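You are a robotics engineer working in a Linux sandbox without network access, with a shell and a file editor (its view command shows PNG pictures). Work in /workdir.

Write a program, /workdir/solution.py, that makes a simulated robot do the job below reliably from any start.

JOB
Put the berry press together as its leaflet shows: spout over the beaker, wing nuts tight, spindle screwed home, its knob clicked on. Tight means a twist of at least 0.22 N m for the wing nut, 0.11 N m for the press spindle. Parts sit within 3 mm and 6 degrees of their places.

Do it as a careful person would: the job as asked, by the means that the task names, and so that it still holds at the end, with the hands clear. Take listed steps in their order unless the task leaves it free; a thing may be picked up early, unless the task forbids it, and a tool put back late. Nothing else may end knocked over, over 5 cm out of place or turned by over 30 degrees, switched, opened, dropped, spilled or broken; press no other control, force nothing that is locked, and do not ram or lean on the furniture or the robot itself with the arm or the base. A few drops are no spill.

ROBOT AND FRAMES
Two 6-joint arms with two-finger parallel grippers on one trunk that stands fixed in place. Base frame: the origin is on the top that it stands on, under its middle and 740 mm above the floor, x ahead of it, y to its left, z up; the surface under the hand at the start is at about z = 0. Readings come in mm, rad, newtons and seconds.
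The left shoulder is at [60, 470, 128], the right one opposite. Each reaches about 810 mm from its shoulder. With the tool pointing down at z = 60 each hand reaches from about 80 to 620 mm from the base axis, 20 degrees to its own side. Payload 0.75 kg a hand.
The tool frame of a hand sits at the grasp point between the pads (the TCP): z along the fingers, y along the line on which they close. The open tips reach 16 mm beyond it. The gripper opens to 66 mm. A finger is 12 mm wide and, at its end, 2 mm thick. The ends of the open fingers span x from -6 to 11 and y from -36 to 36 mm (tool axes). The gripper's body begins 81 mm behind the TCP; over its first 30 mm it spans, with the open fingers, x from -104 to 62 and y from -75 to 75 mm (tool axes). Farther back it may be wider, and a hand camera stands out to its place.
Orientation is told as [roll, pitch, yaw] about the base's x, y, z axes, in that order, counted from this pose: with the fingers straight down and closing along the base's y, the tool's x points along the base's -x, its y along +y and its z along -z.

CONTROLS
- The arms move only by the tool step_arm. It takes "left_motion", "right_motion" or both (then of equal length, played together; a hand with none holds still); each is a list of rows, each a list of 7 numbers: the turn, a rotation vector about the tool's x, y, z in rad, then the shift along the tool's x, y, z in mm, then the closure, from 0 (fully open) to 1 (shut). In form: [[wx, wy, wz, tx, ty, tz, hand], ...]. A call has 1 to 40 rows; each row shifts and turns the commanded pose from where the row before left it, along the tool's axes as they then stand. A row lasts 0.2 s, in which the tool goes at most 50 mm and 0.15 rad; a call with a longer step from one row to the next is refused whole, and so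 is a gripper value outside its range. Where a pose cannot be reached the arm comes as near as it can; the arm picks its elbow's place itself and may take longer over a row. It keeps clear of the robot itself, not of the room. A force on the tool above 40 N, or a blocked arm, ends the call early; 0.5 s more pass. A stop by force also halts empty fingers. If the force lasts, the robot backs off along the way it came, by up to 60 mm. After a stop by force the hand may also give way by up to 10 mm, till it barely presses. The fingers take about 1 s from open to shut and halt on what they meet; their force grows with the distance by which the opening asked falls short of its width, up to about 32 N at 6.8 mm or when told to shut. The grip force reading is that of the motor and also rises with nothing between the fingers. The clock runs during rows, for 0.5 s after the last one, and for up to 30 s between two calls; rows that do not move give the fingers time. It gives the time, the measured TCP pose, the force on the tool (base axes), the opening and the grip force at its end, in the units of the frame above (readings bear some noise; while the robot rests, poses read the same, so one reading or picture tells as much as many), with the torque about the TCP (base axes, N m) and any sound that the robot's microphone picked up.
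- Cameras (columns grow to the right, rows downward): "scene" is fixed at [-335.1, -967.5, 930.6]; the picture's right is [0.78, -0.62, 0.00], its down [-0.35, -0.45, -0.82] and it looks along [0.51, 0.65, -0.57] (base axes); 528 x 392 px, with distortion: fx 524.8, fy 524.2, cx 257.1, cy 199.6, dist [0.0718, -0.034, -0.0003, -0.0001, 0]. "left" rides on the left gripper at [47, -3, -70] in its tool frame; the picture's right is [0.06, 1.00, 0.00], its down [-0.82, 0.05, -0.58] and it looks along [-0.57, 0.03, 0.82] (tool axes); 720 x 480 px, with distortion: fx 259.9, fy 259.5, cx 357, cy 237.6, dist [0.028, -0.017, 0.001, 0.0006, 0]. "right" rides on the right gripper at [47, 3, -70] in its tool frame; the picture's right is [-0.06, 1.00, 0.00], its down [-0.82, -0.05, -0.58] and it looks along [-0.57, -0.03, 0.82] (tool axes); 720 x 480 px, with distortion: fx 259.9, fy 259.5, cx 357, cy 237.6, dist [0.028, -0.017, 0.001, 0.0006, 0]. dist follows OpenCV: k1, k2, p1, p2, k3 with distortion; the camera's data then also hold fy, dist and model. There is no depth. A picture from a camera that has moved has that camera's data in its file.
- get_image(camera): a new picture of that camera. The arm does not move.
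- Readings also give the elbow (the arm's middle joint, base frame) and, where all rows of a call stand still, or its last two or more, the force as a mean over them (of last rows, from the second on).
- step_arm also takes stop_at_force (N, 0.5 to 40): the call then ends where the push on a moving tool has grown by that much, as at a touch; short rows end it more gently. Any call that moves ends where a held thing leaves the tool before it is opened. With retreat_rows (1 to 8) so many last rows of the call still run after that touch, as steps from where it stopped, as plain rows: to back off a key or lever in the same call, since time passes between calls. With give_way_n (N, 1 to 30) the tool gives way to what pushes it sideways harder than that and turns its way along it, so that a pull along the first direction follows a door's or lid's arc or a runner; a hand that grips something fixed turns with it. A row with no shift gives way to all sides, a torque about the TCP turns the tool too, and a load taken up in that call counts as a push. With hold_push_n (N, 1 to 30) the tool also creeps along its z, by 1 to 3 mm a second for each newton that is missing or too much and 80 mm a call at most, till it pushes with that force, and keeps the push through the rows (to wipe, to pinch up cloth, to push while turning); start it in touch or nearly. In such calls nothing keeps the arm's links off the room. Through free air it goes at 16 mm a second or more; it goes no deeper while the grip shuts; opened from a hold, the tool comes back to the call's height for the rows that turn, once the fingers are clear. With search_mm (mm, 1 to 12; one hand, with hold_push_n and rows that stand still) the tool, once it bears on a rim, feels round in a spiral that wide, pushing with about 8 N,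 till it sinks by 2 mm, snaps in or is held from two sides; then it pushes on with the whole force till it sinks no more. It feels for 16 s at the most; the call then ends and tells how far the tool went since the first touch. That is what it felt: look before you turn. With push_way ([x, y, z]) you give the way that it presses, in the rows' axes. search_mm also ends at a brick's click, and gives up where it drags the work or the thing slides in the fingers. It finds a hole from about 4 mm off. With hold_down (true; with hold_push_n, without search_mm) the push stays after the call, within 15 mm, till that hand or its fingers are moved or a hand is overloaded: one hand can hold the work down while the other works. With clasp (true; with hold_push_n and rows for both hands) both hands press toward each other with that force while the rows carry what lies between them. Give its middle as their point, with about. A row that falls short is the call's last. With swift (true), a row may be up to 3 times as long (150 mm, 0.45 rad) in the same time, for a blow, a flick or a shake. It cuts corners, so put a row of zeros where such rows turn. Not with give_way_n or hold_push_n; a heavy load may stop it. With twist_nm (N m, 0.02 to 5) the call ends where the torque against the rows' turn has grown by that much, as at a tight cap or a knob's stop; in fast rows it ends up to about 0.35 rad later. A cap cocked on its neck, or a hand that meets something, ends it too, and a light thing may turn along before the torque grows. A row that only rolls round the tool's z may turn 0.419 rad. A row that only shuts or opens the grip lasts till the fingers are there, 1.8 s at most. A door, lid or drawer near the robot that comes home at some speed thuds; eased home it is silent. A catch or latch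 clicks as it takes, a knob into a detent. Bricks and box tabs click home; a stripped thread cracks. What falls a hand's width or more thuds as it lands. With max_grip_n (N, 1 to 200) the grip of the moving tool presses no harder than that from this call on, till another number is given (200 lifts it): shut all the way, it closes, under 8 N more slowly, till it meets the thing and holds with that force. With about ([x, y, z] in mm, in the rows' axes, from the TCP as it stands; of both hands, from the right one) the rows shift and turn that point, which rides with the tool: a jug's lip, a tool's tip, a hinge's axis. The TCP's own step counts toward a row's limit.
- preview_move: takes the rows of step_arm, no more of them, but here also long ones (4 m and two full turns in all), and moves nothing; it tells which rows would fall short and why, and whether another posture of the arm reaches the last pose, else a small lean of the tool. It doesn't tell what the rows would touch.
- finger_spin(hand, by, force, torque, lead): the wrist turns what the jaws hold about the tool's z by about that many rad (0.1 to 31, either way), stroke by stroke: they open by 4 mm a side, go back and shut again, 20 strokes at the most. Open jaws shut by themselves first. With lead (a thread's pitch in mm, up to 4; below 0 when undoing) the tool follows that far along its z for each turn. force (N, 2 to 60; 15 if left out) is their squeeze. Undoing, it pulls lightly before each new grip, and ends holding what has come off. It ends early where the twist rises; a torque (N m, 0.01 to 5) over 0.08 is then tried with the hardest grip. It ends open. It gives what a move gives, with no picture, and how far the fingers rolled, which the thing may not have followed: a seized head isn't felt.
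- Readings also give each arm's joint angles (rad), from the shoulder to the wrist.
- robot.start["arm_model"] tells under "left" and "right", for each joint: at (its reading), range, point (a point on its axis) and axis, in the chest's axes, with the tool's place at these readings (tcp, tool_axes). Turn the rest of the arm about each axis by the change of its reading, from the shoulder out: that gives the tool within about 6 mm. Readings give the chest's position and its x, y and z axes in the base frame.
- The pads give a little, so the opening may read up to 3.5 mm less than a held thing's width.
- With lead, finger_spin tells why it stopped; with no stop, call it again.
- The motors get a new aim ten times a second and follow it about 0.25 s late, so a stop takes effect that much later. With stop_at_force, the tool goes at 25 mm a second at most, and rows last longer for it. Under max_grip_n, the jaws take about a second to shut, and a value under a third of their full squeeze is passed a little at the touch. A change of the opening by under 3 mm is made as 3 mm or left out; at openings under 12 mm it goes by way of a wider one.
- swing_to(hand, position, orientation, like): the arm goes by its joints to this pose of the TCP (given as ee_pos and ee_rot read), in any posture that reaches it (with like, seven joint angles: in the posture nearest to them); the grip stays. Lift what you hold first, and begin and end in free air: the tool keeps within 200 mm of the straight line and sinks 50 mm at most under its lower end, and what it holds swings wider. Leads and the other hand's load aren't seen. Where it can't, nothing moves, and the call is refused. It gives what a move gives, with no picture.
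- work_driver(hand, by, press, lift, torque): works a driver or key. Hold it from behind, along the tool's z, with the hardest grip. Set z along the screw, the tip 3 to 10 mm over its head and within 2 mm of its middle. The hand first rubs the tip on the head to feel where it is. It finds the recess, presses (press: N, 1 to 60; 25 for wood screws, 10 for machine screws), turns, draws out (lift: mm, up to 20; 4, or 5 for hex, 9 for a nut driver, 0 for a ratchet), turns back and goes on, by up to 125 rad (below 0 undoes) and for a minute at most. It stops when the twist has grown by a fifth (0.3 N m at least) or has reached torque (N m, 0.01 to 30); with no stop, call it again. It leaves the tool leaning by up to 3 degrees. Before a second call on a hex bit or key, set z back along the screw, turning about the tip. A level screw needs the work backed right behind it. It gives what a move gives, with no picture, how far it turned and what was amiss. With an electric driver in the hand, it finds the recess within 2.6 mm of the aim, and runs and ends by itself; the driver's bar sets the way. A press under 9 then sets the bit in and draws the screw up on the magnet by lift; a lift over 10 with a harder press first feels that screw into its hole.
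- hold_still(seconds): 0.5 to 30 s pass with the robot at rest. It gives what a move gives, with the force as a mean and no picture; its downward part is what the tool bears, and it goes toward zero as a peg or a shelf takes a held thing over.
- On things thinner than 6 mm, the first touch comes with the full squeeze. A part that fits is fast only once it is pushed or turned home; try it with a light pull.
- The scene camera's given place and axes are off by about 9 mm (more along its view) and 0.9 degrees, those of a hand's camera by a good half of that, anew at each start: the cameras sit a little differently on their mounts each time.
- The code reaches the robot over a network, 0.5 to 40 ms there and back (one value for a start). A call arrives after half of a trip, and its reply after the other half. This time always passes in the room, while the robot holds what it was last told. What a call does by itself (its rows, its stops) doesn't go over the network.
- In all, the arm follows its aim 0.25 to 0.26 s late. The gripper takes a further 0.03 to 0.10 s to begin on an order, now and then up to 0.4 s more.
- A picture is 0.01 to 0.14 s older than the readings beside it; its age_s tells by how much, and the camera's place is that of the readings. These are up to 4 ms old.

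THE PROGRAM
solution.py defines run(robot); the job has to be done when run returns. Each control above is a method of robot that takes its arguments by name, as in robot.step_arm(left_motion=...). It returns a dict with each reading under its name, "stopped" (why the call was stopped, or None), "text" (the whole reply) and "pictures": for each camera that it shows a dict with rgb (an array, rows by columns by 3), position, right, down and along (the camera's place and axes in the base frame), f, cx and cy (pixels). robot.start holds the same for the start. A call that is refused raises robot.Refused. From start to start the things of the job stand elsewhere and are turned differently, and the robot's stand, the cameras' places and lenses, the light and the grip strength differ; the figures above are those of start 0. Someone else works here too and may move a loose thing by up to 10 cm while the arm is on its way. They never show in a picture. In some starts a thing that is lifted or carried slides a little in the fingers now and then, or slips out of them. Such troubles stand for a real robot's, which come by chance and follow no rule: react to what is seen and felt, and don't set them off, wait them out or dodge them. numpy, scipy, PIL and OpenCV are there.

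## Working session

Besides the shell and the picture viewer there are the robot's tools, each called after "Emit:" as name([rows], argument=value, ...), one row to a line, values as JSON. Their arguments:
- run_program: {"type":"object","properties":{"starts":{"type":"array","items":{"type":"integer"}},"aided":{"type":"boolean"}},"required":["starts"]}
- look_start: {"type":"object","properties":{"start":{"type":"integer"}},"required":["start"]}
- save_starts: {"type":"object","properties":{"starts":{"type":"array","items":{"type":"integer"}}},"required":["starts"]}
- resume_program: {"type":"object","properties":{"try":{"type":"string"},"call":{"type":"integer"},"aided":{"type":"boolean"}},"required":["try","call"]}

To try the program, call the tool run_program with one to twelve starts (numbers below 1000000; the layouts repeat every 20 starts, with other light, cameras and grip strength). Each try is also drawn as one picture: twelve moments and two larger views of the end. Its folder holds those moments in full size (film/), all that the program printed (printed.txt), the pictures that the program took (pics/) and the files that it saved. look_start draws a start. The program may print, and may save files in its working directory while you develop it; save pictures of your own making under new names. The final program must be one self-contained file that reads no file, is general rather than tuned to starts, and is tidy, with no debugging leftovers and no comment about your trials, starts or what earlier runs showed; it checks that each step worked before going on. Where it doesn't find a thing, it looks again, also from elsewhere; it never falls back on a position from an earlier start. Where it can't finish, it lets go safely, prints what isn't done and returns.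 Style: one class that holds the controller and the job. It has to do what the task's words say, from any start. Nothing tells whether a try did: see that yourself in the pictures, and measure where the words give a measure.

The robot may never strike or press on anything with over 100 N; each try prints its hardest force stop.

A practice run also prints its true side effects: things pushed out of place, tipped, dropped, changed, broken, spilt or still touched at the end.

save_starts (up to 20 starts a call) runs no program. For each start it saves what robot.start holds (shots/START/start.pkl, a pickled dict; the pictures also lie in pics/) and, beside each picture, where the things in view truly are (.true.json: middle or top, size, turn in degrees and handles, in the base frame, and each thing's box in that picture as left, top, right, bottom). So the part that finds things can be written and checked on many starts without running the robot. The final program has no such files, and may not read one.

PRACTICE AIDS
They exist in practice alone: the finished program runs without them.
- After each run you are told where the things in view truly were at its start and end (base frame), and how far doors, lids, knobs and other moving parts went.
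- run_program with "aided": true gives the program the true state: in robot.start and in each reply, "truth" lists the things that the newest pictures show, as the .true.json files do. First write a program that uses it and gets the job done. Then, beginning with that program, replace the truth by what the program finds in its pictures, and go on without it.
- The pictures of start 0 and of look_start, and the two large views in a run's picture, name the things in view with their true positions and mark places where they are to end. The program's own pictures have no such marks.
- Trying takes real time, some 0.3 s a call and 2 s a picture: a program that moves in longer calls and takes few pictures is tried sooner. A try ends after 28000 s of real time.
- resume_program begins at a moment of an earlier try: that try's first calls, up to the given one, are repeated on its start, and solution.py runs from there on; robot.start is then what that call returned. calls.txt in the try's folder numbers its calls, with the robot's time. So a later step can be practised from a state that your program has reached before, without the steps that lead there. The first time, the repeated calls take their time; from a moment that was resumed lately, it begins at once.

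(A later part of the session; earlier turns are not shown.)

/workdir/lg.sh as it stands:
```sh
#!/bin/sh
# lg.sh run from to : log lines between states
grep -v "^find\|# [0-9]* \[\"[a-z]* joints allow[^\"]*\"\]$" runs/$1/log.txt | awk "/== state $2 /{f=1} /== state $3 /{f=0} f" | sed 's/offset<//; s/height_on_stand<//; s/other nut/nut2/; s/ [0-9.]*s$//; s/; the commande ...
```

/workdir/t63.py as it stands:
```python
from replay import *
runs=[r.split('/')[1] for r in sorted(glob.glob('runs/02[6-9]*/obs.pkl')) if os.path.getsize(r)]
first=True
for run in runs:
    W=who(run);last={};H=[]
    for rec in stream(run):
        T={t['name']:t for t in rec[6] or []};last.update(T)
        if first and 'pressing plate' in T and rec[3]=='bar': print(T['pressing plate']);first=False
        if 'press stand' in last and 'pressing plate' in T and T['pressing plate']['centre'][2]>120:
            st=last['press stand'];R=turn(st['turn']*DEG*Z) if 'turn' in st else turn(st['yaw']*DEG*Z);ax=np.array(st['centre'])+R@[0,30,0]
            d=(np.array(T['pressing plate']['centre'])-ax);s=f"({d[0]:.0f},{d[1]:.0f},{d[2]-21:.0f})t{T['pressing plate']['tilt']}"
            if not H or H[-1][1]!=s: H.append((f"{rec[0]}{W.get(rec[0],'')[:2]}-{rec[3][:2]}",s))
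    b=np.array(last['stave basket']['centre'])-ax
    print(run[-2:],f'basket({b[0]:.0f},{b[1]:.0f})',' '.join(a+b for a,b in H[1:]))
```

```bash
cd /workdir && cat src/f_control.py src/h_see.py
```

```text
class Trouble(Exception):
    """A step did not work as planned."""


class PressJob:
    """The controller of both arms and the job that they do."""

    def __init__(self, robot):
        self.robot, self.reading = robot, robot.start
        self.shapes = make_shapes()
        self.arms = [self.new_arm("left", 1), self.new_arm("right", -1)]
        self.things = {name: Record(name=name, kind=kind, shape=self.shapes[kind], pose=None, base=None, lost=False, tried=[])
                       for kind in LOOKS for name in ([kind, "other nut"] if kind == "nut" else [kind])}
        self.matches, self.clicked = [], False

    def new_arm(self, name, side):
        """An arm's state. Its joint offsets and its camera's mount are calibrated from pictures."""
        picture = self.robot.start["pictures"][name]
        rot = Rotation.from_euler("xyz", self.reading[name + "_ee_rot"]).as_matrix() @ DOWN
        camera = Rotation.from_matrix(np.c_[picture["right"], picture["down"], picture["along"]]).as_matrix()
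        return Record(name=name, side=side, shoulder=np.array([60, 470 * side, 128.0]),
                      signs=np.array([-side, 1, 1, -side, 1, -side]), offsets=np.zeros(6),
                      mount=pose([47.2, -2.84 * side, -70], rot.T @ camera), aim=None, goal=None,
                      way=np.zeros(6), lead=np.zeros(6), creep=np.zeros(6), noise=np.zeros(6), doubt=POSTURE_DOUBT,
                      pace=1.0, closure=0.0, held=None, cast=np.zeros(2))

    # ------------------------------------------------------------ moving

    def call(self, control, **arguments):
        self.reading = getattr(self.robot, control)(**arguments)
        self.clicked |= "heard: snap" in self.reading["text"]
        return self.reading["stopped"]

    def read_joints(self, arm):
        angles = np.array(self.reading[arm.name + "_joint angles"])
        return angles[[0, 1, 3, 4, 5, 6]] * arm.signs - [0, 0, np.pi / 2, 0, 0, 0]

    def joints(self, arm):
        return self.read_joints(arm) + arm.offsets + arm.noise

    def tool(self, arm):
        return chain(arm.shoulder, self.joints(arm))[0]

    def goal(self, arm):
        return chain(arm.shoulder, arm.goal)[0]

    def width(self, arm):
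        return self.reading[arm.name + "_width"]

    def twist(self, arm):
        """The torque against a forward roll of the hand."""
        return -self.tool(arm)[:3, 2] @ self.reading[arm.name + "_wrist_torque"]

    def aim_for(self, arm, q):
        lead = arm.lead + arm.creep * (1 - abs(arm.way)) + servo_lead(arm.shoulder, q, arm.way)
        return chain(arm.shoulder, q - arm.offsets - arm.noise + lead)[0]

    def sync(self, arm):
        """Sets the commanded pose, on which all rows build and which a stop changes, so that the arm rests where it is."""
        arm.goal, arm.way = self.joints(arm), np.zeros(6)
        arm.aim = self.aim_for(arm, arm.goal)
        try:
            self.call("swing_to", hand=arm.name, position=arm.aim[:3, 3].tolist(),
                      orientation=Rotation.from_matrix(arm.aim[:3, :3] @ DOWN).as_euler("xyz").tolist(),
                      like=list(self.reading[arm.name + "_joint angles"]))
        except self.robot.Refused:
            arm.aim = chain(arm.shoulder, self.read_joints(arm))[0]

    def play(self, arm, path, rest=1, opening=None, **options):
        """Sets the fingers if asked to, then follows a path of true joint angles. Returns why it was stopped, if it was."""
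        rows = []
        if opening is not None:
            arm.closure = float(np.clip(1 - opening / OPEN, 0, 1))
            rows += [[0] * 6 + [arm.closure]] * (1 if opening else 2)
        for q in path:
            arm.way = np.clip(arm.way + (q - arm.goal) / 0.0008, -1, 1)
            aim = self.aim_for(arm, q)
            only_rolls = np.allclose(aim[:, 2:], arm.aim[:, 2:], rtol=0, atol=1e-8)
            count = int(max(np.divide(gap(arm.aim, aim), (48, 0.415 if only_rolls else 0.145)))) + 1
            for left in range(count, 0, -1):
                following = between(arm.aim, aim, 1 / left)
                step = inv(arm.aim) @ following
                rows.append([*turn_vector(step), *step[:3, 3], arm.closure])
                arm.aim = following
            arm.goal = q
        rows += [[0] * 6 + [arm.closure]] * rest
        for first in range(0, len(rows), 40):
            motion = np.round(rows[first:first + 40], 7).tolist()
            stopped = self.call("step_arm", **{arm.name + "_motion": motion}, **options)
            astray = first + 40 >= len(rows) and len(path) and exceeds(self.tool(arm), self.goal(arm), 25, 7)
            if not stopped and (astray or "out of reach" in self.reading["text"]):
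                stopped = "it fell short of its aim"
            if stopped:
                if "passed its limit" in stopped:
                    arm.pace = max(0.6 * arm.pace, 0.3)
                self.sync(arm)
                return stopped
        return None

    def sweep(self, arm, start, end, pace=1.0):
        """The path from one set of joint angles to another. It slows down where the arm is nearly straight,
        since the motors' effort reads as a great force there."""
        shares = np.linspace(0, 1, 7)
        marks = [chain(arm.shoulder, start + share * (end - start))[0] for share in shares]
        speeds = np.sqrt(np.clip([joints_for(arm.shoulder, T)[1] / 90 for T in marks], 0.1, 1))
        lengths = [max(gap(a, b)[0] / 30 / speed, angle(a[:3, 2], b[:3, 2]) / 0.09 / speed, gap(a, b)[1] / 0.09, 1e-3)
                   for a, b, speed in zip(marks, marks[1:], np.minimum(speeds[1:], speeds[:-1]))]
        rows = np.r_[0, np.cumsum(lengths)]
        return [start + share * (end - start) for share in np.interp(rows[-1] * eased(int(rows[-1] / pace) + 2), rows, shares)]

    def line(self, arm, start, end, step=12.0):
        """The path on which the tool goes straight from one pose to another."""
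        rows = int(max(np.divide(gap(start, end), (step, step / 200)))) + 2
        path = [joints_for(arm.shoulder, between(start, end, s)) for s in eased(rows)]
        if min(spare for _, spare in path) < -2 or abs(np.diff([q for q, _ in path], axis=0)).max() > 1:
            raise Trouble("a straight move is out of reach")
        return [q for q, _ in path]

    def follow(self, arm, path, trust=0.0):
        """Follows a path to its end. As far as the way is trusted to be free, the miss teaches how far each
        motor has to lead its joint."""
        start, stopped = self.joints(arm), self.play(arm, path)
        if stopped:
            raise Trouble(f"the {arm.name} arm was stopped: {stopped}")
        miss, moved = arm.goal - self.joints(arm), self.joints(arm) - start
        telling = (abs(arm.way) == 1) & ((abs(moved) > 0.1 * DEG) | (miss * arm.way > 0))
        arm.lead = np.clip(arm.lead + trust * telling * miss, -1.5 * DEG, 1.5 * DEG)

    def slide(self, arm, T, step=12.0, free=True):
        """Moves the tool straight to a pose."""
        arm.goal = self.joints(arm)
        self.follow(arm, self.line(arm, self.goal(arm), T, step), 0.6 * free)

    def settle(self, arm, within, tries=4):
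        """Repeats the last move until the tool is close to its goal. Returns how far off it stays."""
        T = self.goal(arm)
        for _ in range(tries):
            if gap(self.tool(arm), T)[0] > within:
                self.slide(arm, T)
        return gap(self.tool(arm), T)[0]

    def hold_at(self, arm, T):
        """Brings the tool to a pose and eases the motors off, so that the joints' friction keeps it there."""
        self.slide(arm, T, 8)
        self.settle(arm, 1.8, tries=2)
        arm.way = np.zeros(6)
        self.follow(arm, [arm.goal])

    def roll(self, arm, to, pace=0.4, **options):
        """Turns the last joint alone to an angle. Returns whether a growing twist stopped it."""
        path = np.linspace(arm.goal, np.r_[arm.goal[:5], to], int(abs(to - arm.goal[5]) / pace) + 2)
        stopped = self.play(arm, path[1:], **options)
        if stopped and "torque" not in stopped:
            raise Trouble(f"the {arm.name} arm was stopped: {stopped}")
        return bool(stopped)

    def roll_back(self, arm, T, opening):
        """Opens the fingers and rolls them to a pose. The soft joints creep meanwhile, which is made up for."""
        self.roll(arm, joints_for(arm.shoulder, T)[0][5], opening=opening, max_grip_n=200)
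        arm.creep = np.clip(arm.creep + 0.5 * (arm.goal - self.joints(arm)), -0.8 * DEG, 0.8 * DEG) * (np.arange(6) < 5)
        if gap(self.tool(arm), T)[0] > 3:
            self.hold_at(arm, T)

    def set_opening(self, arm, opening, force=200):
        self.play(arm, [], rest=1 if opening else 2, opening=opening, max_grip_n=force)

    # ------------------------------------------------------------ seeing

    def look(self, arm):
        picture = self.robot.get_image(camera=arm.name)["pictures"][arm.name]
        view = new_view(picture, arm=arm, read=self.read_joints(arm), noise=arm.noise, opening=self.width(arm))
        self.locate_view(view)
        if arm.held:
            arm.held.pose = view.tool @ arm.held.in_hand
        return view

    def locate_view(self, view):
        arm = view.arm
        view.tool, axes, points = chain(arm.shoulder, view.read + arm.offsets + view.noise)
        view.twists, view.camera = twists(axes, points), view.tool @ arm.mount
        view.fingers = [(self.shapes["finger"], view.tool @ pose(side * (view.opening / 2 - 0.5) * Y, np.diag([1, side, 1])))
                        for side in (1, -1)]

    def edges_of(self, view, thing, reach):
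        others = self.bodies([thing, self.things.get("board")]) + view.fingers
        return find_edges(view, outline(view, thing.shape, thing.pose, others), thing.pose, reach)

    def adjust(self, views, doubts, sigmas=(4, 2, 1.2, 0.8), matches=(), noise=0.15 * DEG):
        """Fits things and cameras to the edges in the views; with matches, also the arms' calibration.

        doubts lists (thing, spread): how far it may turn about and shift along the base axes. A
        thing that is mounted or held moves along with the stand or the hand. Each thing gets a
        score, the share of its edges that were found, and the views' joint errors are corrected.
        """
        spreads = []

        def unknowns(spread):
            spreads.append(np.broadcast_to(spread, 6))
            return slice(6 * len(spreads) - 6, 6 * len(spreads))

        for view in views:
            view.slot = unknowns(noise)
        slots = {thing.name: unknowns(spread) for thing, spread in doubts}
        calibrated = [(arm, unknowns(3 * DEG), unknowns([0.5 * DEG] * 3 + [5] * 3)) for arm in self.arms if matches]
        x, stiffness = np.zeros(6 * len(spreads)), np.concatenate(spreads) ** -2.0

        def camera_motion(view, joints=1):
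            J = np.zeros((6, len(x)))
            J[:, view.slot] = joints * view.twists
            for arm, offsets, mount in calibrated:
                if arm is view.arm:
                    J[:, offsets], J[:, mount] = J[:, view.slot], free_twists(view.camera[:3, :3].T, view.camera[:3, 3])
            return J

        def thing_motion(thing):
            J = np.zeros((6, len(x)))
            for mover in (thing, thing.base):
                if mover is not None and mover.name in slots:
                    J[:, slots[mover.name]] = free_twists(np.eye(3), apply(mover.pose, mover.shape.middle))
            return J + sum(camera_motion(view) for view in views if view.arm.held is thing)

        for sigma in sigmas:
            reach = int(2 * sigma + 2)
            sights = [(view, thing, self.edges_of(view, thing, reach)) for view in views for thing, _ in doubts]
            jaws = [(view, find_edges(view, jaw_edges(view.opening), view.tool, reach)) for view in views if matches and sigma <= 5]
            for _ in range(3):
                H, g = np.diag(stiffness), -stiffness * x
                cameras = {id(view): camera_motion(view) for view in views}
                motions = {name: thing_motion(thing) for name, thing in self.things.items() if thing.base or name in slots}
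                terms = [(motions[thing.name] - cameras[id(view)], *edge_equations(view, edges, thing.pose, sigma)[:2])
                         for view, thing, edges in sights if len(edges.local)]
                terms += [(cameras[id(match.first)] - cameras[id(match.second)], *ray_equations(match, sigma)) for match in matches]
                terms += [(-camera_motion(view, 0), *edge_equations(view, edges, view.tool, sigma)[:2]) for view, edges in jaws]
                for J, h, b in terms:
                    H += J.T @ h @ J
                    g += J.T @ b
                step = np.linalg.solve(H, g)
                x = x + step
                for name, J in motions.items():
                    thing = self.things[name]
                    thing.pose = twisted(thing.pose, J @ step, apply(thing.pose, thing.shape.middle))
                for arm, offsets, mount in calibrated:
                    arm.offsets = arm.offsets + step[offsets]
                    arm.mount = arm.mount @ pose(step[mount][3:], turn(step[mount][:3]))
                for view in views:
                    view.noise = view.noise + step[view.slot]
                    self.locate_view(view)
        variance = np.diag(np.linalg.inv(H))
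        for thing, _ in doubts:
            found = [(edges.weight @ edge_equations(view, edges, thing.pose, 1)[2], edges.weight.sum())
                     for view, seen, edges in sights if seen is thing and len(edges.local)]
            agreeing, thing.evidence = np.sum([(0, 0), *found], 0)
            thing.score, thing.spread = agreeing / (thing.evidence + 3), np.sqrt(variance[slots[thing.name]])

    def base_edges(self, view, things, most=320):
        """A thinned set of the things' edge samples, in the base frame."""
        parts = [(thing.pose, self.edges_of(view, thing, 1)) for thing in things]
        rows = np.vstack([np.c_[apply(T, part.local), part.tangents @ T[:3, :3].T, part.weight] for T, part in parts])
        every = len(rows) // most + 1
        return Record(local=rows[::every, :3], tangents=rows[::every, 3:6], weight=every * rows[::every, 6])

    def catch_up(self, view, thing, spread, wide):
        """Moves a thing to where it fits the picture best. A held one slides about the fingertips."""
        edges, middle = self.base_edges(view, [thing]), apply(thing.pose, thing.shape.middle)
        motions = free_twists(np.eye(3), middle)
        if view.arm.held is thing:
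            motions, spread = free_twists(view.tool[:3, :3].T, apply(view.tool, TIPS - 8 * Z)), np.array(SLIDE)
        if len(edges.local) > 10:
            thing.pose = twisted(thing.pose, motions @ best_fit(view, edges, motions, wide * spread, 24 * wide), middle)

    def observe(self, arm, thing, spread, at_press=False, least=0.0):
        """Takes a picture and corrects a thing by it; at the press, against the stand and its parts.
        It searches more widely while the thing's score stays below the least that is expected."""
        view, stand = self.look(arm), self.things["stand"]
        press = [(part, doubt(0.05, 0.25)) for part in self.things.values() if part.base and part is not thing]
        press = [(stand, doubt(0.03, 0.4, 0.1, 0.1))] + press if at_press else []
        edges = press and self.base_edges(view, [part for part, _ in press] + [thing] * bool(thing.base))
        if edges and len(edges.local) > 20:
            view.noise = view.noise + best_fit(view, edges, -view.twists, np.full(6, arm.doubt), 10)
            self.locate_view(view)
            if arm.held:
                arm.held.pose = view.tool @ arm.held.in_hand
        expected = thing.pose
        for wide in (1, 2, 3):
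            self.catch_up(view, thing, spread, wide)
            self.adjust([view], [(thing, spread)] + press, (2, 1.2, 0.8), noise=READING_DOUBT)
            if thing.score >= least:
                break
        if KINDS[thing.kind].pick_yaws is ROUND:
            thing.pose = spun(thing.pose, [-turn_vector(inv(expected) @ thing.pose)[2]])[0]
        arm.goal, arm.noise, arm.doubt = arm.goal + view.noise - arm.noise, view.noise, READING_DOUBT
        if arm.held:
            arm.held.in_hand = inv(view.tool) @ arm.held.pose
        if at_press and stand.evidence > 60 and stand.score < POOR_FIT:
            stand.lost = True
            raise Trouble("the stand is not where it was")
        return view
```

```bash
cd /workdir && OMP_NUM_THREADS=1 timeout 500 python3 t63.py; ls runs | tail -20
```

```text
{'name': 'pressing plate', 'centre': [234.0, -35.0, 128.0], 'size': [75.0, 75.0, 62.0], 'yaw': 124.0, 'tilt': 1, 'foot_top_z': [96.0, 160.0]}
22 basket(0,0) 287tr-pl(-2,-1,51)t2 289tr-pl(-1,-1,39)t3 291tr-pl(0,0,0)t1 319tr-pl(-3,-4,60)t2 321tr-pl(-1,0,51)t2 323tr-pl(-1,0,41)t3 325tr-pl(0,1,0)t2 328si-pl(0,1,0)t1
28 basket(1,0) 162tr-pl(0,0,51)t1 164tr-pl(1,-1,39)t1 166tr-pl(2,0,0)t0 249he-ot(3,0,0)t0 261he-ot(2,0,0)t0 574he-sp(2,1,0)t0 623tr-kn(2,0,0)t0
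29 basket(1,1) 205tr-pl(-0,-0,51)t1 207tr-pl(-0,-0,41)t1 209tr-pl(1,-0,0)t1 212si-pl(1,-0,0)t0 273se-ot(1,1,0)t0 303tr-ot(1,-0,0)t0 309tr-ot(1,1,0)t0 316si-ot(1,-0,0)t0 435he-nu(-0,-0,0)t0 521he-sp(1,-0,0)t0 530he-sp(1,1,0)t0 551he-sp(1,-0,0)t0
30 basket(0,1) 208tr-pl(-2,-1,49)t1 210tr-pl(-1,-2,51)t1 212tr-pl(1,-1,49)t2 214tr-pl(0,0,50)t2 216tr-pl(-1,0,39)t1 218tr-pl(1,1,0)t1 221si-pl(1,1,0)t0 344he-ot(-2,2,0)t0 519tr-sp(-1,2,0)t0
31 basket(2,-0) 182tr-pl(0,-0,46)t1 184tr-pl(0,-0,47)t1 186tr-pl(-1,-0,48)t1 188tr-pl(0,-0,38)t1 190tr-pl(1,-0,28)t1 192tr-pl(3,-1,0)t0 494he-sp(3,-0,0)t0 555si-kn(3,-1,0)t0
40 basket(0,0) 212tr-pl(-2,-1,50)t1 214tr-pl(0,-1,51)t2 216tr-pl(-1,0,41)t2 218tr-pl(-1,1,32)t2 220tr-pl(0,2,0)t0 470tr-sp(1,2,0)t0 487he-sp(0,2,0)t0 496he-sp(1,2,0)t0 551tr-kn(0,2,0)t0
42 basket(0,0) 157tr-pl(-3,-1,51)t3 159tr-pl(-2,-2,51)t3 161tr-pl(-2,-1,43)t3 163tr-pl(-2,-2,31)t3 165tr-pl(-1,0,0)t2 168si-pl(-1,0,0)t1 197tr-ba(-1,1,0)t1 273he-nu(-2,0,0)t1 293he-nu(-2,1,0)t1 303he-nu(-2,0,0)t1 362he-ot(-2,1,0)t1 376he-ot(-1,1,0)t1 482he-sp(-1,0,0)t1
47 basket(0,1) 198tr-pl(-1,1,51)t1 200tr-pl(-1,-0,49)t1 202tr-pl(0,-1,44)t1 204tr-pl(0,1,38)t1 206tr-pl(1,2,29)t1 208tr-pl(0,1,0)t2 210tr-pl(1,3,0)t1 213si-pl(1,2,0)t0 314he-nu(0,2,0)t0
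34 basket(0,-0) 164tr-pl(-2,-0,50)t1 166tr-pl(-1,-0,50)t1 168tr-pl(0,1,40)t1 170tr-pl(1,-1,28)t1 172tr-pl(0,2,0)t1 175si-pl(1,2,0)t0
35 basket(0,-1) 168tr-pl(1,0,49)t1 170tr-pl(0,1,49)t1 172tr-pl(-1,0,39)t1 174tr-pl(-1,-1,23)t0 176tr-pl(1,-2,0)t1 179si-pl(2,-2,0)t0 201tr-ba(1,-2,0)t0 262he-ot(2,-2,0)t0
36 basket(-1,1) 161tr-pl(0,-0,48)t1 163tr-pl(0,-0,38)t1 165tr-pl(0,1,27)t1 167tr-pl(0,1,1)t1 170si-pl(1,1,0)t0 377he-nu(1,2,0)t0
37 basket(0,2) 187tr-pl(2,-0,51)t1 189tr-pl(1,-0,51)t1 191tr-pl(-1,1,38)t1 193tr-pl(-1,1,30)t1 195tr-pl(1,3,0)t0
38 basket(0,1) 281tr-pl(0,1,52)t2 283tr-pl(0,-0,48)t1 285tr-pl(0,-0,37)t0 287tr-pl(1,1,30)t0 289tr-pl(0,-0,0)t1 292si-pl(1,1,0)t0
39 basket(0,1) 192tr-pl(0,0,52)t1 194tr-pl(0,0,49)t1 196tr-pl(0,0,39)t1 198tr-pl(0,0,27)t1 200tr-pl(1,1,0)t2 203si-pl(2,1,0)t0 411he-nu(2,0,0)t0 457si-sp(2,1,0)t0 471he-sp(2,0,0)t0 513he-sp(2,1,0)t0
024_start25
025_start20
025_start25
025_start27
025_start33
026_start22
026_start28
026_start29
026_start30
027_start31
027_start40
027_start42
027_start47
028_start32
028_start34
028_start35
028_start36
028_start37
028_start38
028_start39
```

```bash
cd /workdir && cat dev.py | head -120; cat replay.py; for r in 027_start31 028_start37 028_start35; do echo $r; sh lg.sh $r 4 5 200 | tail -22; done
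```

```text
# ======== development harness
import pickle,os,sys,time,traceback,builtins
np.set_printoptions(precision=1,suppress=True,linewidth=200)
LOG=open('log.txt','a');OBS=open('obs.pkl','ab')
def P(*a): builtins.print(*a,file=LOG,flush=True)
def print(*a): P('!!',*a);builtins.print(*a)
TN={'board':'board','leaflet':'leaflet','stand':'press stand','beaker':'beaker','pan':'pan','disc':'disc','basket':'basket','plate':'plate','bar':'cross bar','nut':'wing nut','spindle':'press spindle','knob':'knob','block':'block'}
class Proxy:
    def __init__(s,robot,n=0): s.r=robot;s.start=robot.start;s.Refused=robot.Refused;s.n=n;s.truth=robot.start.get('truth');s.f=open('replies.txt','a')
    def __getattr__(s,k):
        def f(**a):
            r=getattr(s.r,k)(**a);s.n+=1
            if k=='get_image': s.truth=r.get('truth')
            h=a.get('hand') or ('left' if 'left_motion' in a else 'right')
            d={x:(len(y) if x.endswith('motion') else y) for x,y in a.items() if x not in('position','orientation','like')}
            extra=[l for l in r['text'].split('\n') if not l.startswith(('left_','right_','chest','time_s'))] if k!='get_image' else ''
            builtins.print(s.n,k,d,r.get('time_s'),r.get(h+'_ee_pos'),r.get(h+'_ee_rot'),'F',r.get(h+'_ft_force'),'T',r.get(h+'_wrist_torque'),'w',r.get(h+'_width'),r.get(h+'_gripper_force'),extra,file=s.f,flush=True)
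            extra=[l for l in extra if not l.startswith(('truth','picture','stops so far')) and 'joints allow' not in l]
            if extra: P('  #',s.n,str(extra)[:160])
            return r
        return f
def draw(job,view,things):
    im=view.rgb[...,::-1].copy()
    for th in things:
        if th.pose is None: continue
        e=job.edges_of(view,th,3)
        if not len(e.local): continue
        for x,a in zip(e.pixels,edge_equations(view,e,th.pose,1)[2]): cv2.circle(im,(int(x[0]*16),int(x[1]*16)),12,(0,255,0) if a>.4 else (255,0,255),-1,cv2.LINE_AA,4)
    return im
def centre(th): return apply(th.pose,{'stand':[0,-30,99.5],'pan':[0,-15,10.5],'knob':[0,0,11.5]}.get(th.kind,th.shape.middle))
class Dev(PressJob):
    def true(s,th):
        T=[t for t in s.robot.truth or [] if t['name'].endswith(TN[th.kind])]
        return min(T,key=lambda t:np.linalg.norm(centre(th)-t['centre'])) if T else None
    def snapshot(s):
        d={k:v for k,v in vars(s).items() if k not in('robot','shapes','matches','reading')}
        d['reading']={k:v for k,v in s.reading.items() if k not in('pictures','truth','arm_model')}
        for t in s.things.values(): t.shape=None
        b=pickle.dumps(d)
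        for t in s.things.values(): t.shape=s.shapes[t.kind]
        return b
    def observe(s,arm,th,spread,at_press=False,least=0):
        before=s.snapshot();t0=time.time()
        try: v=super().observe(arm,th,spread,at_press,least)
        finally: pickle.dump((s.robot.n,before,arm.name,th.name,spread,at_press,s.robot.truth),OBS);OBS.flush()
        st=s.things['stand'];f=sys._getframe(1)
        who=f.f_code.co_name+('<'+f.f_back.f_code.co_name if f.f_code.co_name in('offset','height_on_stand') else '')
        line=f"{s.robot.n} t{s.reading['time_s']:.0f} {arm.name[0]} {who} {th.name} sc {th.score:.2f}/{th.evidence:.0f} w{s.width(arm):.1f}"
        t=s.true(th)
        if at_press:
            D=inv(s.seat_pose(s.seat))@th.pose;line+=f" off {D[:3,3]} tilt {angle(D[:3,2],Z)/DEG:.1f} yaw {np.arctan2(D[1,0],D[0,0])/DEG:.0f} | st {st.score:.2f}/{st.evidence:.0f}"
            u=s.true(st)
            if t and u: line+=f" err {(centre(th)-centre(st)-np.subtract(t['centre'],u['centre']))@st.pose[:3,:3]} tilt {t['tilt']}"
        else:
            line+=f" at {centre(th)} tilt {angle(th.pose[:3,2],Z)/DEG:.1f}"
            if t: line+=f" err {centre(th)-t['centre']} tilt {t['tilt']}"
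        if arm.held: D=arm.plan.grip@th.in_hand;line+=f" slid {np.linalg.norm(apply(th.in_hand,th.shape.middle)-apply(inv(arm.plan.grip),th.shape.middle)):.1f}mm {gap(D,pose())[1]/DEG:.1f}deg"
        P(line+f' {time.time()-t0:.1f}s');cv2.imwrite(f'o{s.robot.n:04d}.jpg',draw(s,v,[th]+[p for p in s.things.values() if at_press and (p.base or p is st)]),[1,88]);return v
    def look(s,arm):
        v=super().look(arm);v.n=s.robot.n;return v
    def find(s,th,views,*a):
        with open('finds.pkl','ab') as f: pickle.dump((s.robot.n,s.snapshot(),th.name,[(v.n,v.arm.name,v.read,v.noise,v.opening) for v in views],a),f)
        t=time.time();r=super().find(th,views,*a);P('find',th.name,f'{r:.2f} {time.time()-t:.0f}s',None if th.pose is None else (centre(th),round(angle(th.pose[:3,2],Z)/DEG)));return r
    def take(s,th,p):
        P('plan',p.arm.name,f'cost {p.cost:.2f} w {p.width} pick lean {angle((th.pose@p.grip)[:3,2],-Z)/DEG:.0f} place lean {angle((p.end@p.grip)[:3,2],-Z)/DEG:.0f} halfway {p.halfway}');return super().take(th,p)
    def landing(s,arm,at):
        T=super().landing(arm,at)
        if max(gap(T,at))>.01: P('landing changed by',np.round(gap(T,at),2))
        return T
    def draw_back(s,arm,*a):
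        A=s.tool(arm);super().draw_back(arm,*a);d=s.goal(arm)[:3,3]-A[:3,3]
        if not arm.held and (angle(d,-A[:3,2])>.1 or np.linalg.norm(d)<25): P('drew back by',d,'axis',-A[:3,2])
    def roll(s,arm,to,*a,**k):
        q=s.joints(arm)[5];r=super().roll(arm,to,*a,**k)
        if k.get('twist_nm') or k.get('rest'): P(f'   roll {int(r)} {q/DEG:.0f}->{s.joints(arm)[5]/DEG:.0f}/{to/DEG:.0f} w {s.width(arm)} tw {s.twist(arm):.2f} err',s.tool(arm)[:3,3]-s.goal(arm)[:3,3])
        return r
    seat=SEATS[0]
    def persist(s,step,subject):
        if step.__name__=='assemble': s.seat=subject;s.save([x is subject for x in SEATS].index(True))
        return super().persist(step,subject)
    def save(s,tag):
        pickle.dump((s.robot.n,pickle.loads(s.snapshot())),open(f'state_{tag}.pkl','wb'))
        P('== state',tag,s.seat.kind,'call',s.robot.n,'real',round(time.time()-T0))
T0=time.time()
def run(robot):
    try:
        if not RESUME: return Dev(Proxy(robot)).run()
        n,d=pickle.load(open(f'/workdir/runs/{RESUME[0]}/state_{RESUME[1]}.pkl','rb'));job=Dev.__new__(Dev);vars(job).update(d);job.robot=Proxy(robot,n);job.shapes=make_shapes();job.reading=robot.start;job.matches=[]
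        for t in job.things.values():
            t.shape=job.shapes[t.kind]
            if t.base: t.seat=next(x for x in SEATS if x.kind==t.kind and (x.at==t.seat.at).all())
        for a in job.arms: job.sync(a)
        for seat in SEATS[RESUME[1]:RESUME[2]]: job.persist(job.assemble,seat)
        job.withdraw()
    except Exception: P(traceback.format_exc());raise
    finally: P('real',round(time.time()-T0))
"""Offline replay of observes from a dev run."""
import pickle,json,glob,sys,os,re,time,numpy as np,cv2
from lib import *
np.set_printoptions(precision=1,suppress=True,linewidth=220)
TN={'board':'board','leaflet':'leaflet','stand':'press stand','beaker':'beaker','pan':'pan','disc':'disc','basket':'basket','plate':'plate','bar':'cross bar','nut':'wing nut','spindle':'press spindle','knob':'knob','block':'block'}
def stream(run):
    f=open(f'runs/{run}/obs.pkl','rb')
    while True:
        try: yield pickle.load(f)
        except EOFError: return
_pics={}
def picture(run,n):
    if run not in _pics:
        calls=[int(l.split()[0]) for l in open(f'runs/{run}/replies.txt') if l.split()[1]=='get_image']
        files=sorted(glob.glob(f'runs/{run}/pics/*.json'));files=[f for f in files if 'true' not in f]
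        files=files[len(files)-len(calls):];_pics[run]=dict(zip(calls,files))
    f=_pics[run][n];p=json.load(open(f));p['rgb']=cv2.imread(f[:-5]+'.png')[...,::-1].copy();return p
SH=None
class Fake:
    def __init__(s,p): s.p=p
    def get_image(s,camera): return {'pictures':{camera:s.p}}
def restore(run,rec,cls=PressJob):
    global SH
    SH=SH or make_shapes()
    n,snap,an,tn,spread,ap,truth=rec
    job=cls.__new__(cls);vars(job).update(pickle.loads(snap));job.shapes=SH;job.matches=[];job.robot=Fake(picture(run,n))
    for t in job.things.values(): t.shape=SH[t.kind]
    return job,[a for a in job.arms if a.name==an][0],job.things[tn]
def centre(th): return apply(th.pose,{'stand':[0,-30,99.5],'pan':[0,-15,10.5],'knob':[0,0,11.5]}.get(th.kind,th.shape.middle))
def true(th,truth):
    T=[t for t in truth or [] if t['name'].endswith(TN[th.kind])]
    return min(T,key=lambda t:np.linalg.norm(centre(th)-t['centre'])) if T else None
def who(run): return {int(l.split()[0]):l.split()[3] for l in open(f'runs/{run}/log.txt') if re.match(r'\d+ t\d+ ',l)}
def draw(job,view,things,zoom=1):
    im=cv2.resize(view.rgb[...,::-1],None,fx=zoom,fy=zoom,interpolation=cv2.INTER_CUBIC)
    for th in things:
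        if th.pose is None: continue
        e=job.edges_of(view,th,3)
        if not len(e.local): continue
        for x,a in zip((e.pixels+.5)*zoom-.5,edge_equations(view,e,th.pose,1)[2]): cv2.circle(im,(int(x[0]*16),int(x[1]*16)),14,(0,255,0) if a>.4 else (255,0,255),-1,cv2.LINE_AA,4)
    return im
def finds(run):
    f=open(f'runs/{run}/finds.pkl','rb')
    while True:
        try: yield pickle.load(f)
        except EOFError: return
def restore_find(run,rec,cls=PressJob):
    global SH
    SH=SH or make_shapes()
    n,snap,name,vs,a=rec;job=cls.__new__(cls);vars(job).update(pickle.loads(snap));job.shapes=SH;job.matches=[];views=[]
    for t in job.things.values(): t.shape=SH[t.kind]
    for c,an,read,noise,op in vs:
        v=new_view(picture(run,c),arm=job.arms[an=='right'],read=read,noise=noise,opening=op);job.locate_view(v);views.append(v)
    return job,job.things[name],views,a
027_start31
== state 4 plate call 150 real 872
plan right cost 2.30 w 23.6 pick lean 1 place lean 0 halfway True
154 t350 r take plate sc 0.63/220 w40.0 at [431.7 -206. 41.5] tilt 1.1 err [-0.3 -1. 1.5] tilt 0
156 t352 r take plate sc 0.61/237 w40.0 at [432. -205.9 41.6] tilt 0.9 err [-0. -0.9 1.6] tilt 0
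160 t358 r track plate sc 0.55/224 w22.7 at [433.5 -207.1 79.3] tilt 1.2 err [0.5 -2.1 0.3] tilt 0 slid 2.0mm 0.4deg
162 t363 r track plate sc 0.59/228 w22.7 at [416.3 -73.7 77.4] tilt 0.8 err [1.3 -0.7 -0.6] tilt 1 slid 3.0mm 1.5deg
164 t365 r track plate sc 0.60/229 w22.7 at [417.3 -74. 47.8] tilt 0.2 err [1.3 -1. -0.2] tilt 2 slid 2.7mm 3.0deg
168 t372 r set_down plate sc 0.63/224 w39.5 at [418.3 -74.2 41.8] tilt 0.8 err [1.3 -1.2 1.8] tilt 0
plan left cost 1.04 w 23.6 pick lean 30 place lean 30 halfway False
172 t390 l take plate sc 0.56/254 w39.5 at [418.2 -72.8 39.4] tilt 0.7 err [1.2 0.2 -0.6] tilt 0
174 t392 l take plate sc 0.53/297 w39.5 at [419. -72.3 40.2] tilt 0.6 err [2. 0.7 0.2] tilt 0
178 t398 l track plate sc 0.44/298 w22.7 at [421. -73.7 81.8] tilt 0.7 err [2. -0.7 1.8] tilt 1 slid 0.7mm 1.2deg
180 t408 l track plate sc 0.48/299 w22.7 off [0.1 0.3 64.8] tilt 2.0 yaw 102 | st 0.59/304 err [0.5 0.7 0.2] tilt 1 slid 1.0mm 2.6deg
182 t410 l track plate sc 0.48/295 w22.7 off [-0. -1.6 47.5] tilt 2.5 yaw 103 | st 0.58/322 err [0.1 -0. 1.9] tilt 1 slid 0.7mm 2.5deg
184 t412 l track plate sc 0.45/295 w22.7 off [-0. 1.1 48.5] tilt 0.1 yaw 103 | st 0.61/308 err [-0.2 1.3 1.8] tilt 1 slid 0.8mm 2.5deg
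186 t414 l track plate sc 0.47/296 w22.7 off [-0.2 -0.7 48.8] tilt 0.2 yaw 103 | st 0.61/314 err [-0.3 0.7 1.2] tilt 1 slid 0.7mm 2.3deg
188 t416 l track plate sc 0.58/265 w22.7 off [0. 0. 39.1] tilt 1.5 yaw 103 | st 0.61/318 err [-0.2 -0.6 1.5] tilt 1 slid 1.1mm 1.7deg
190 t418 l track plate sc 0.51/223 w22.7 off [0.2 0.3 28.8] tilt 0.2 yaw 100 | st 0.58/332 err [0. -0.7 1.2] tilt 1 slid 1.0mm 5.0deg
192 t422 l track plate sc 0.45/178 w22.7 off [0.4 1.8 1.1] tilt 0.9 yaw 103 | st 0.63/275 err [-0.6 -0.7 1.5] tilt 0 slid 1.2mm 2.4deg
195 t428 l sits plate sc 0.56/155 w33.6 off [0.2 0.7 2.1] tilt 0.7 yaw 103 | st 0.59/345 err [-1. -2.7 2.4] tilt 0
196 t428 l sits plate sc 0.50/152 w33.6 off [0.2 1.4 1.1] tilt 0.1 yaw 102 | st 0.58/348 err [-0.9 -1.6 1.4] tilt 0
028_start37
== state 4 plate call 152 real 1117
plan right cost 0.59 w 23.6 pick lean 6 place lean 20 halfway False
155 t366 r take plate sc 0.66/259 w39.8 at [433.1 -332.6 39. ] tilt 14.3 err [-0.9 0.4 -0. ] tilt 15
157 t368 r take plate sc 0.62/297 w39.8 at [433.7 -333. 39.5] tilt 14.4 err [-0.3 0. 0.5] tilt 15
163 t376 r track plate sc 0.58/293 w22.8 at [433.1 -332.9 78.8] tilt 14.4 err [-0.9 1.1 0.8] tilt 15 slid 0.7mm 0.3deg
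 # 164 ['stopped in row 12 (right hand): the held thing left the tool']
!! The plate needs another try: the right arm was stopped: stopped in row 12 (right hand): the held thing left the tool
plan right cost 0.62 w 23.6 pick lean 20 place lean 20 halfway False
177 t419 r take plate sc 0.54/260 w40.0 at [440.8 -261.6 39.8] tilt 0.9 err [-0.2 0.4 -0.2] tilt 0
179 t421 r take plate sc 0.52/300 w40.0 at [440.3 -261.9 39.6] tilt 0.9 err [-0.7 0.1 -0.4] tilt 0
183 t428 r track plate sc 0.50/286 w22.5 at [440.9 -264.8 79.2] tilt 1.0 err [-1.1 1.2 0.2] tilt 0 slid 0.9mm 1.1deg
185 t436 r track plate sc 0.51/285 w22.5 off [1.3 -1.3 61.9] tilt 2.1 yaw 135 | st 0.63/103 err [-0.5 0.5 1.3] tilt 1 slid 0.8mm 2.0deg
187 t438 r track plate sc 0.51/285 w22.5 off [0.3 2.7 51.4] tilt 0.6 yaw 136 | st 0.61/98 err [-0.5 0.4 0.8] tilt 1 slid 0.9mm 2.2deg
189 t440 r track plate sc 0.51/285 w22.5 off [0.4 0.7 51.5] tilt 0.3 yaw 136 | st 0.64/98 err [-0.4 -0.3 0.9] tilt 1 slid 0.9mm 2.1deg
191 t443 r track plate sc 0.51/285 w22.5 off [-0.5 -1.7 38.9] tilt 0.5 yaw 135 | st 0.63/102 err [-0.2 -0.3 1.3] tilt 1 slid 0.9mm 2.0deg
193 t445 r track plate sc 0.54/248 w22.5 off [-0.1 -1.7 31.3] tilt 0.4 yaw 135 | st 0.65/104 err [0.3 -0.4 1.8] tilt 1 slid 1.3mm 2.2deg
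195 t448 r track plate sc 0.38/185 w22.5 off [-1.6 0.1 0.5] tilt 1.5 yaw 134 | st 0.63/104 err [0.2 -0.3 0.9] tilt 0 slid 1.2mm 4.2deg
198 t455 r sits plate sc 0.43/168 w33.6 off [-1.8 0.4 0.4] tilt 1.3 yaw 139 | st 0.54/202 err [-0. -0.4 0.9] tilt 0
199 t455 r sits plate sc 0.47/166 w33.6 off [-1.5 0.2 0.5] tilt 0.0 yaw 141 | st 0.54/203 err [0.9 -0.8 0.9] tilt 0
028_start35
== state 4 plate call 153 real 1148
plan right cost 1.31 w 23.6 pick lean 19 place lean 30 halfway False
156 t338 r take plate sc 0.52/261 w39.8 at [503.2 -263.3 39.3] tilt 11.2 err [-2.8 0.7 2.3] tilt 11
158 t340 r take plate sc 0.48/305 w39.8 at [503.8 -263.7 39.3] tilt 11.8 err [-2.2 0.3 2.3] tilt 11
164 t348 r track plate sc 0.48/287 w22.8 at [503.6 -263.1 78.1] tilt 12.3 err [-2.4 0.9 2.1] tilt 12 slid 0.5mm 5.2deg
166 t357 r track plate sc 0.45/293 w22.8 off [-2. -0.9 60.8] tilt 0.6 yaw 150 | st 0.62/66 err [0.3 0.3 1.4] tilt 1 slid 0.7mm 0.9deg
168 t359 r track plate sc 0.45/294 w22.8 off [0.5 0.9 49.5] tilt 0.3 yaw 150 | st 0.62/84 err [0.4 -0.3 1. ] tilt 1 slid 0.5mm 1.0deg
170 t361 r track plate sc 0.47/295 w22.8 off [-0.7 0.4 49.6] tilt 0.2 yaw 151 | st 0.63/78 err [0.5 0.2 1.2] tilt 1 slid 0.5mm 1.1deg
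172 t363 r track plate sc 0.53/271 w22.8 off [0.6 -1.4 39.9] tilt 0.4 yaw 154 | st 0.62/88 err [0.9 -0.7 1.4] tilt 1 slid 0.9mm 3.8deg
174 t366 r track plate sc 0.47/194 w22.8 off [0.9 -0.5 23.9] tilt 0.9 yaw 151 | st 0.60/92 err [-0.5 0.7 1.4] tilt 0 slid 0.8mm 1.1deg
176 t369 r track plate sc 0.46/157 w22.8 off [3.1 0.7 1.7] tilt 0.6 yaw 151 | st 0.60/104 err [1.2 -0.6 2.2] tilt 1 slid 1.6mm 1.9deg
179 t375 r sits plate sc 0.57/153 w33.6 off [3.4 0.3 1.5] tilt 1.0 yaw 151 | st 0.49/238 err [1.8 -2. 2.1] tilt 0
180 t375 r sits plate sc 0.46/150 w33.6 off [1.7 1.6 0.5] tilt 0.0 yaw 152 | st 0.51/240 err [-0.3 -0.4 1.1] tilt 0
```

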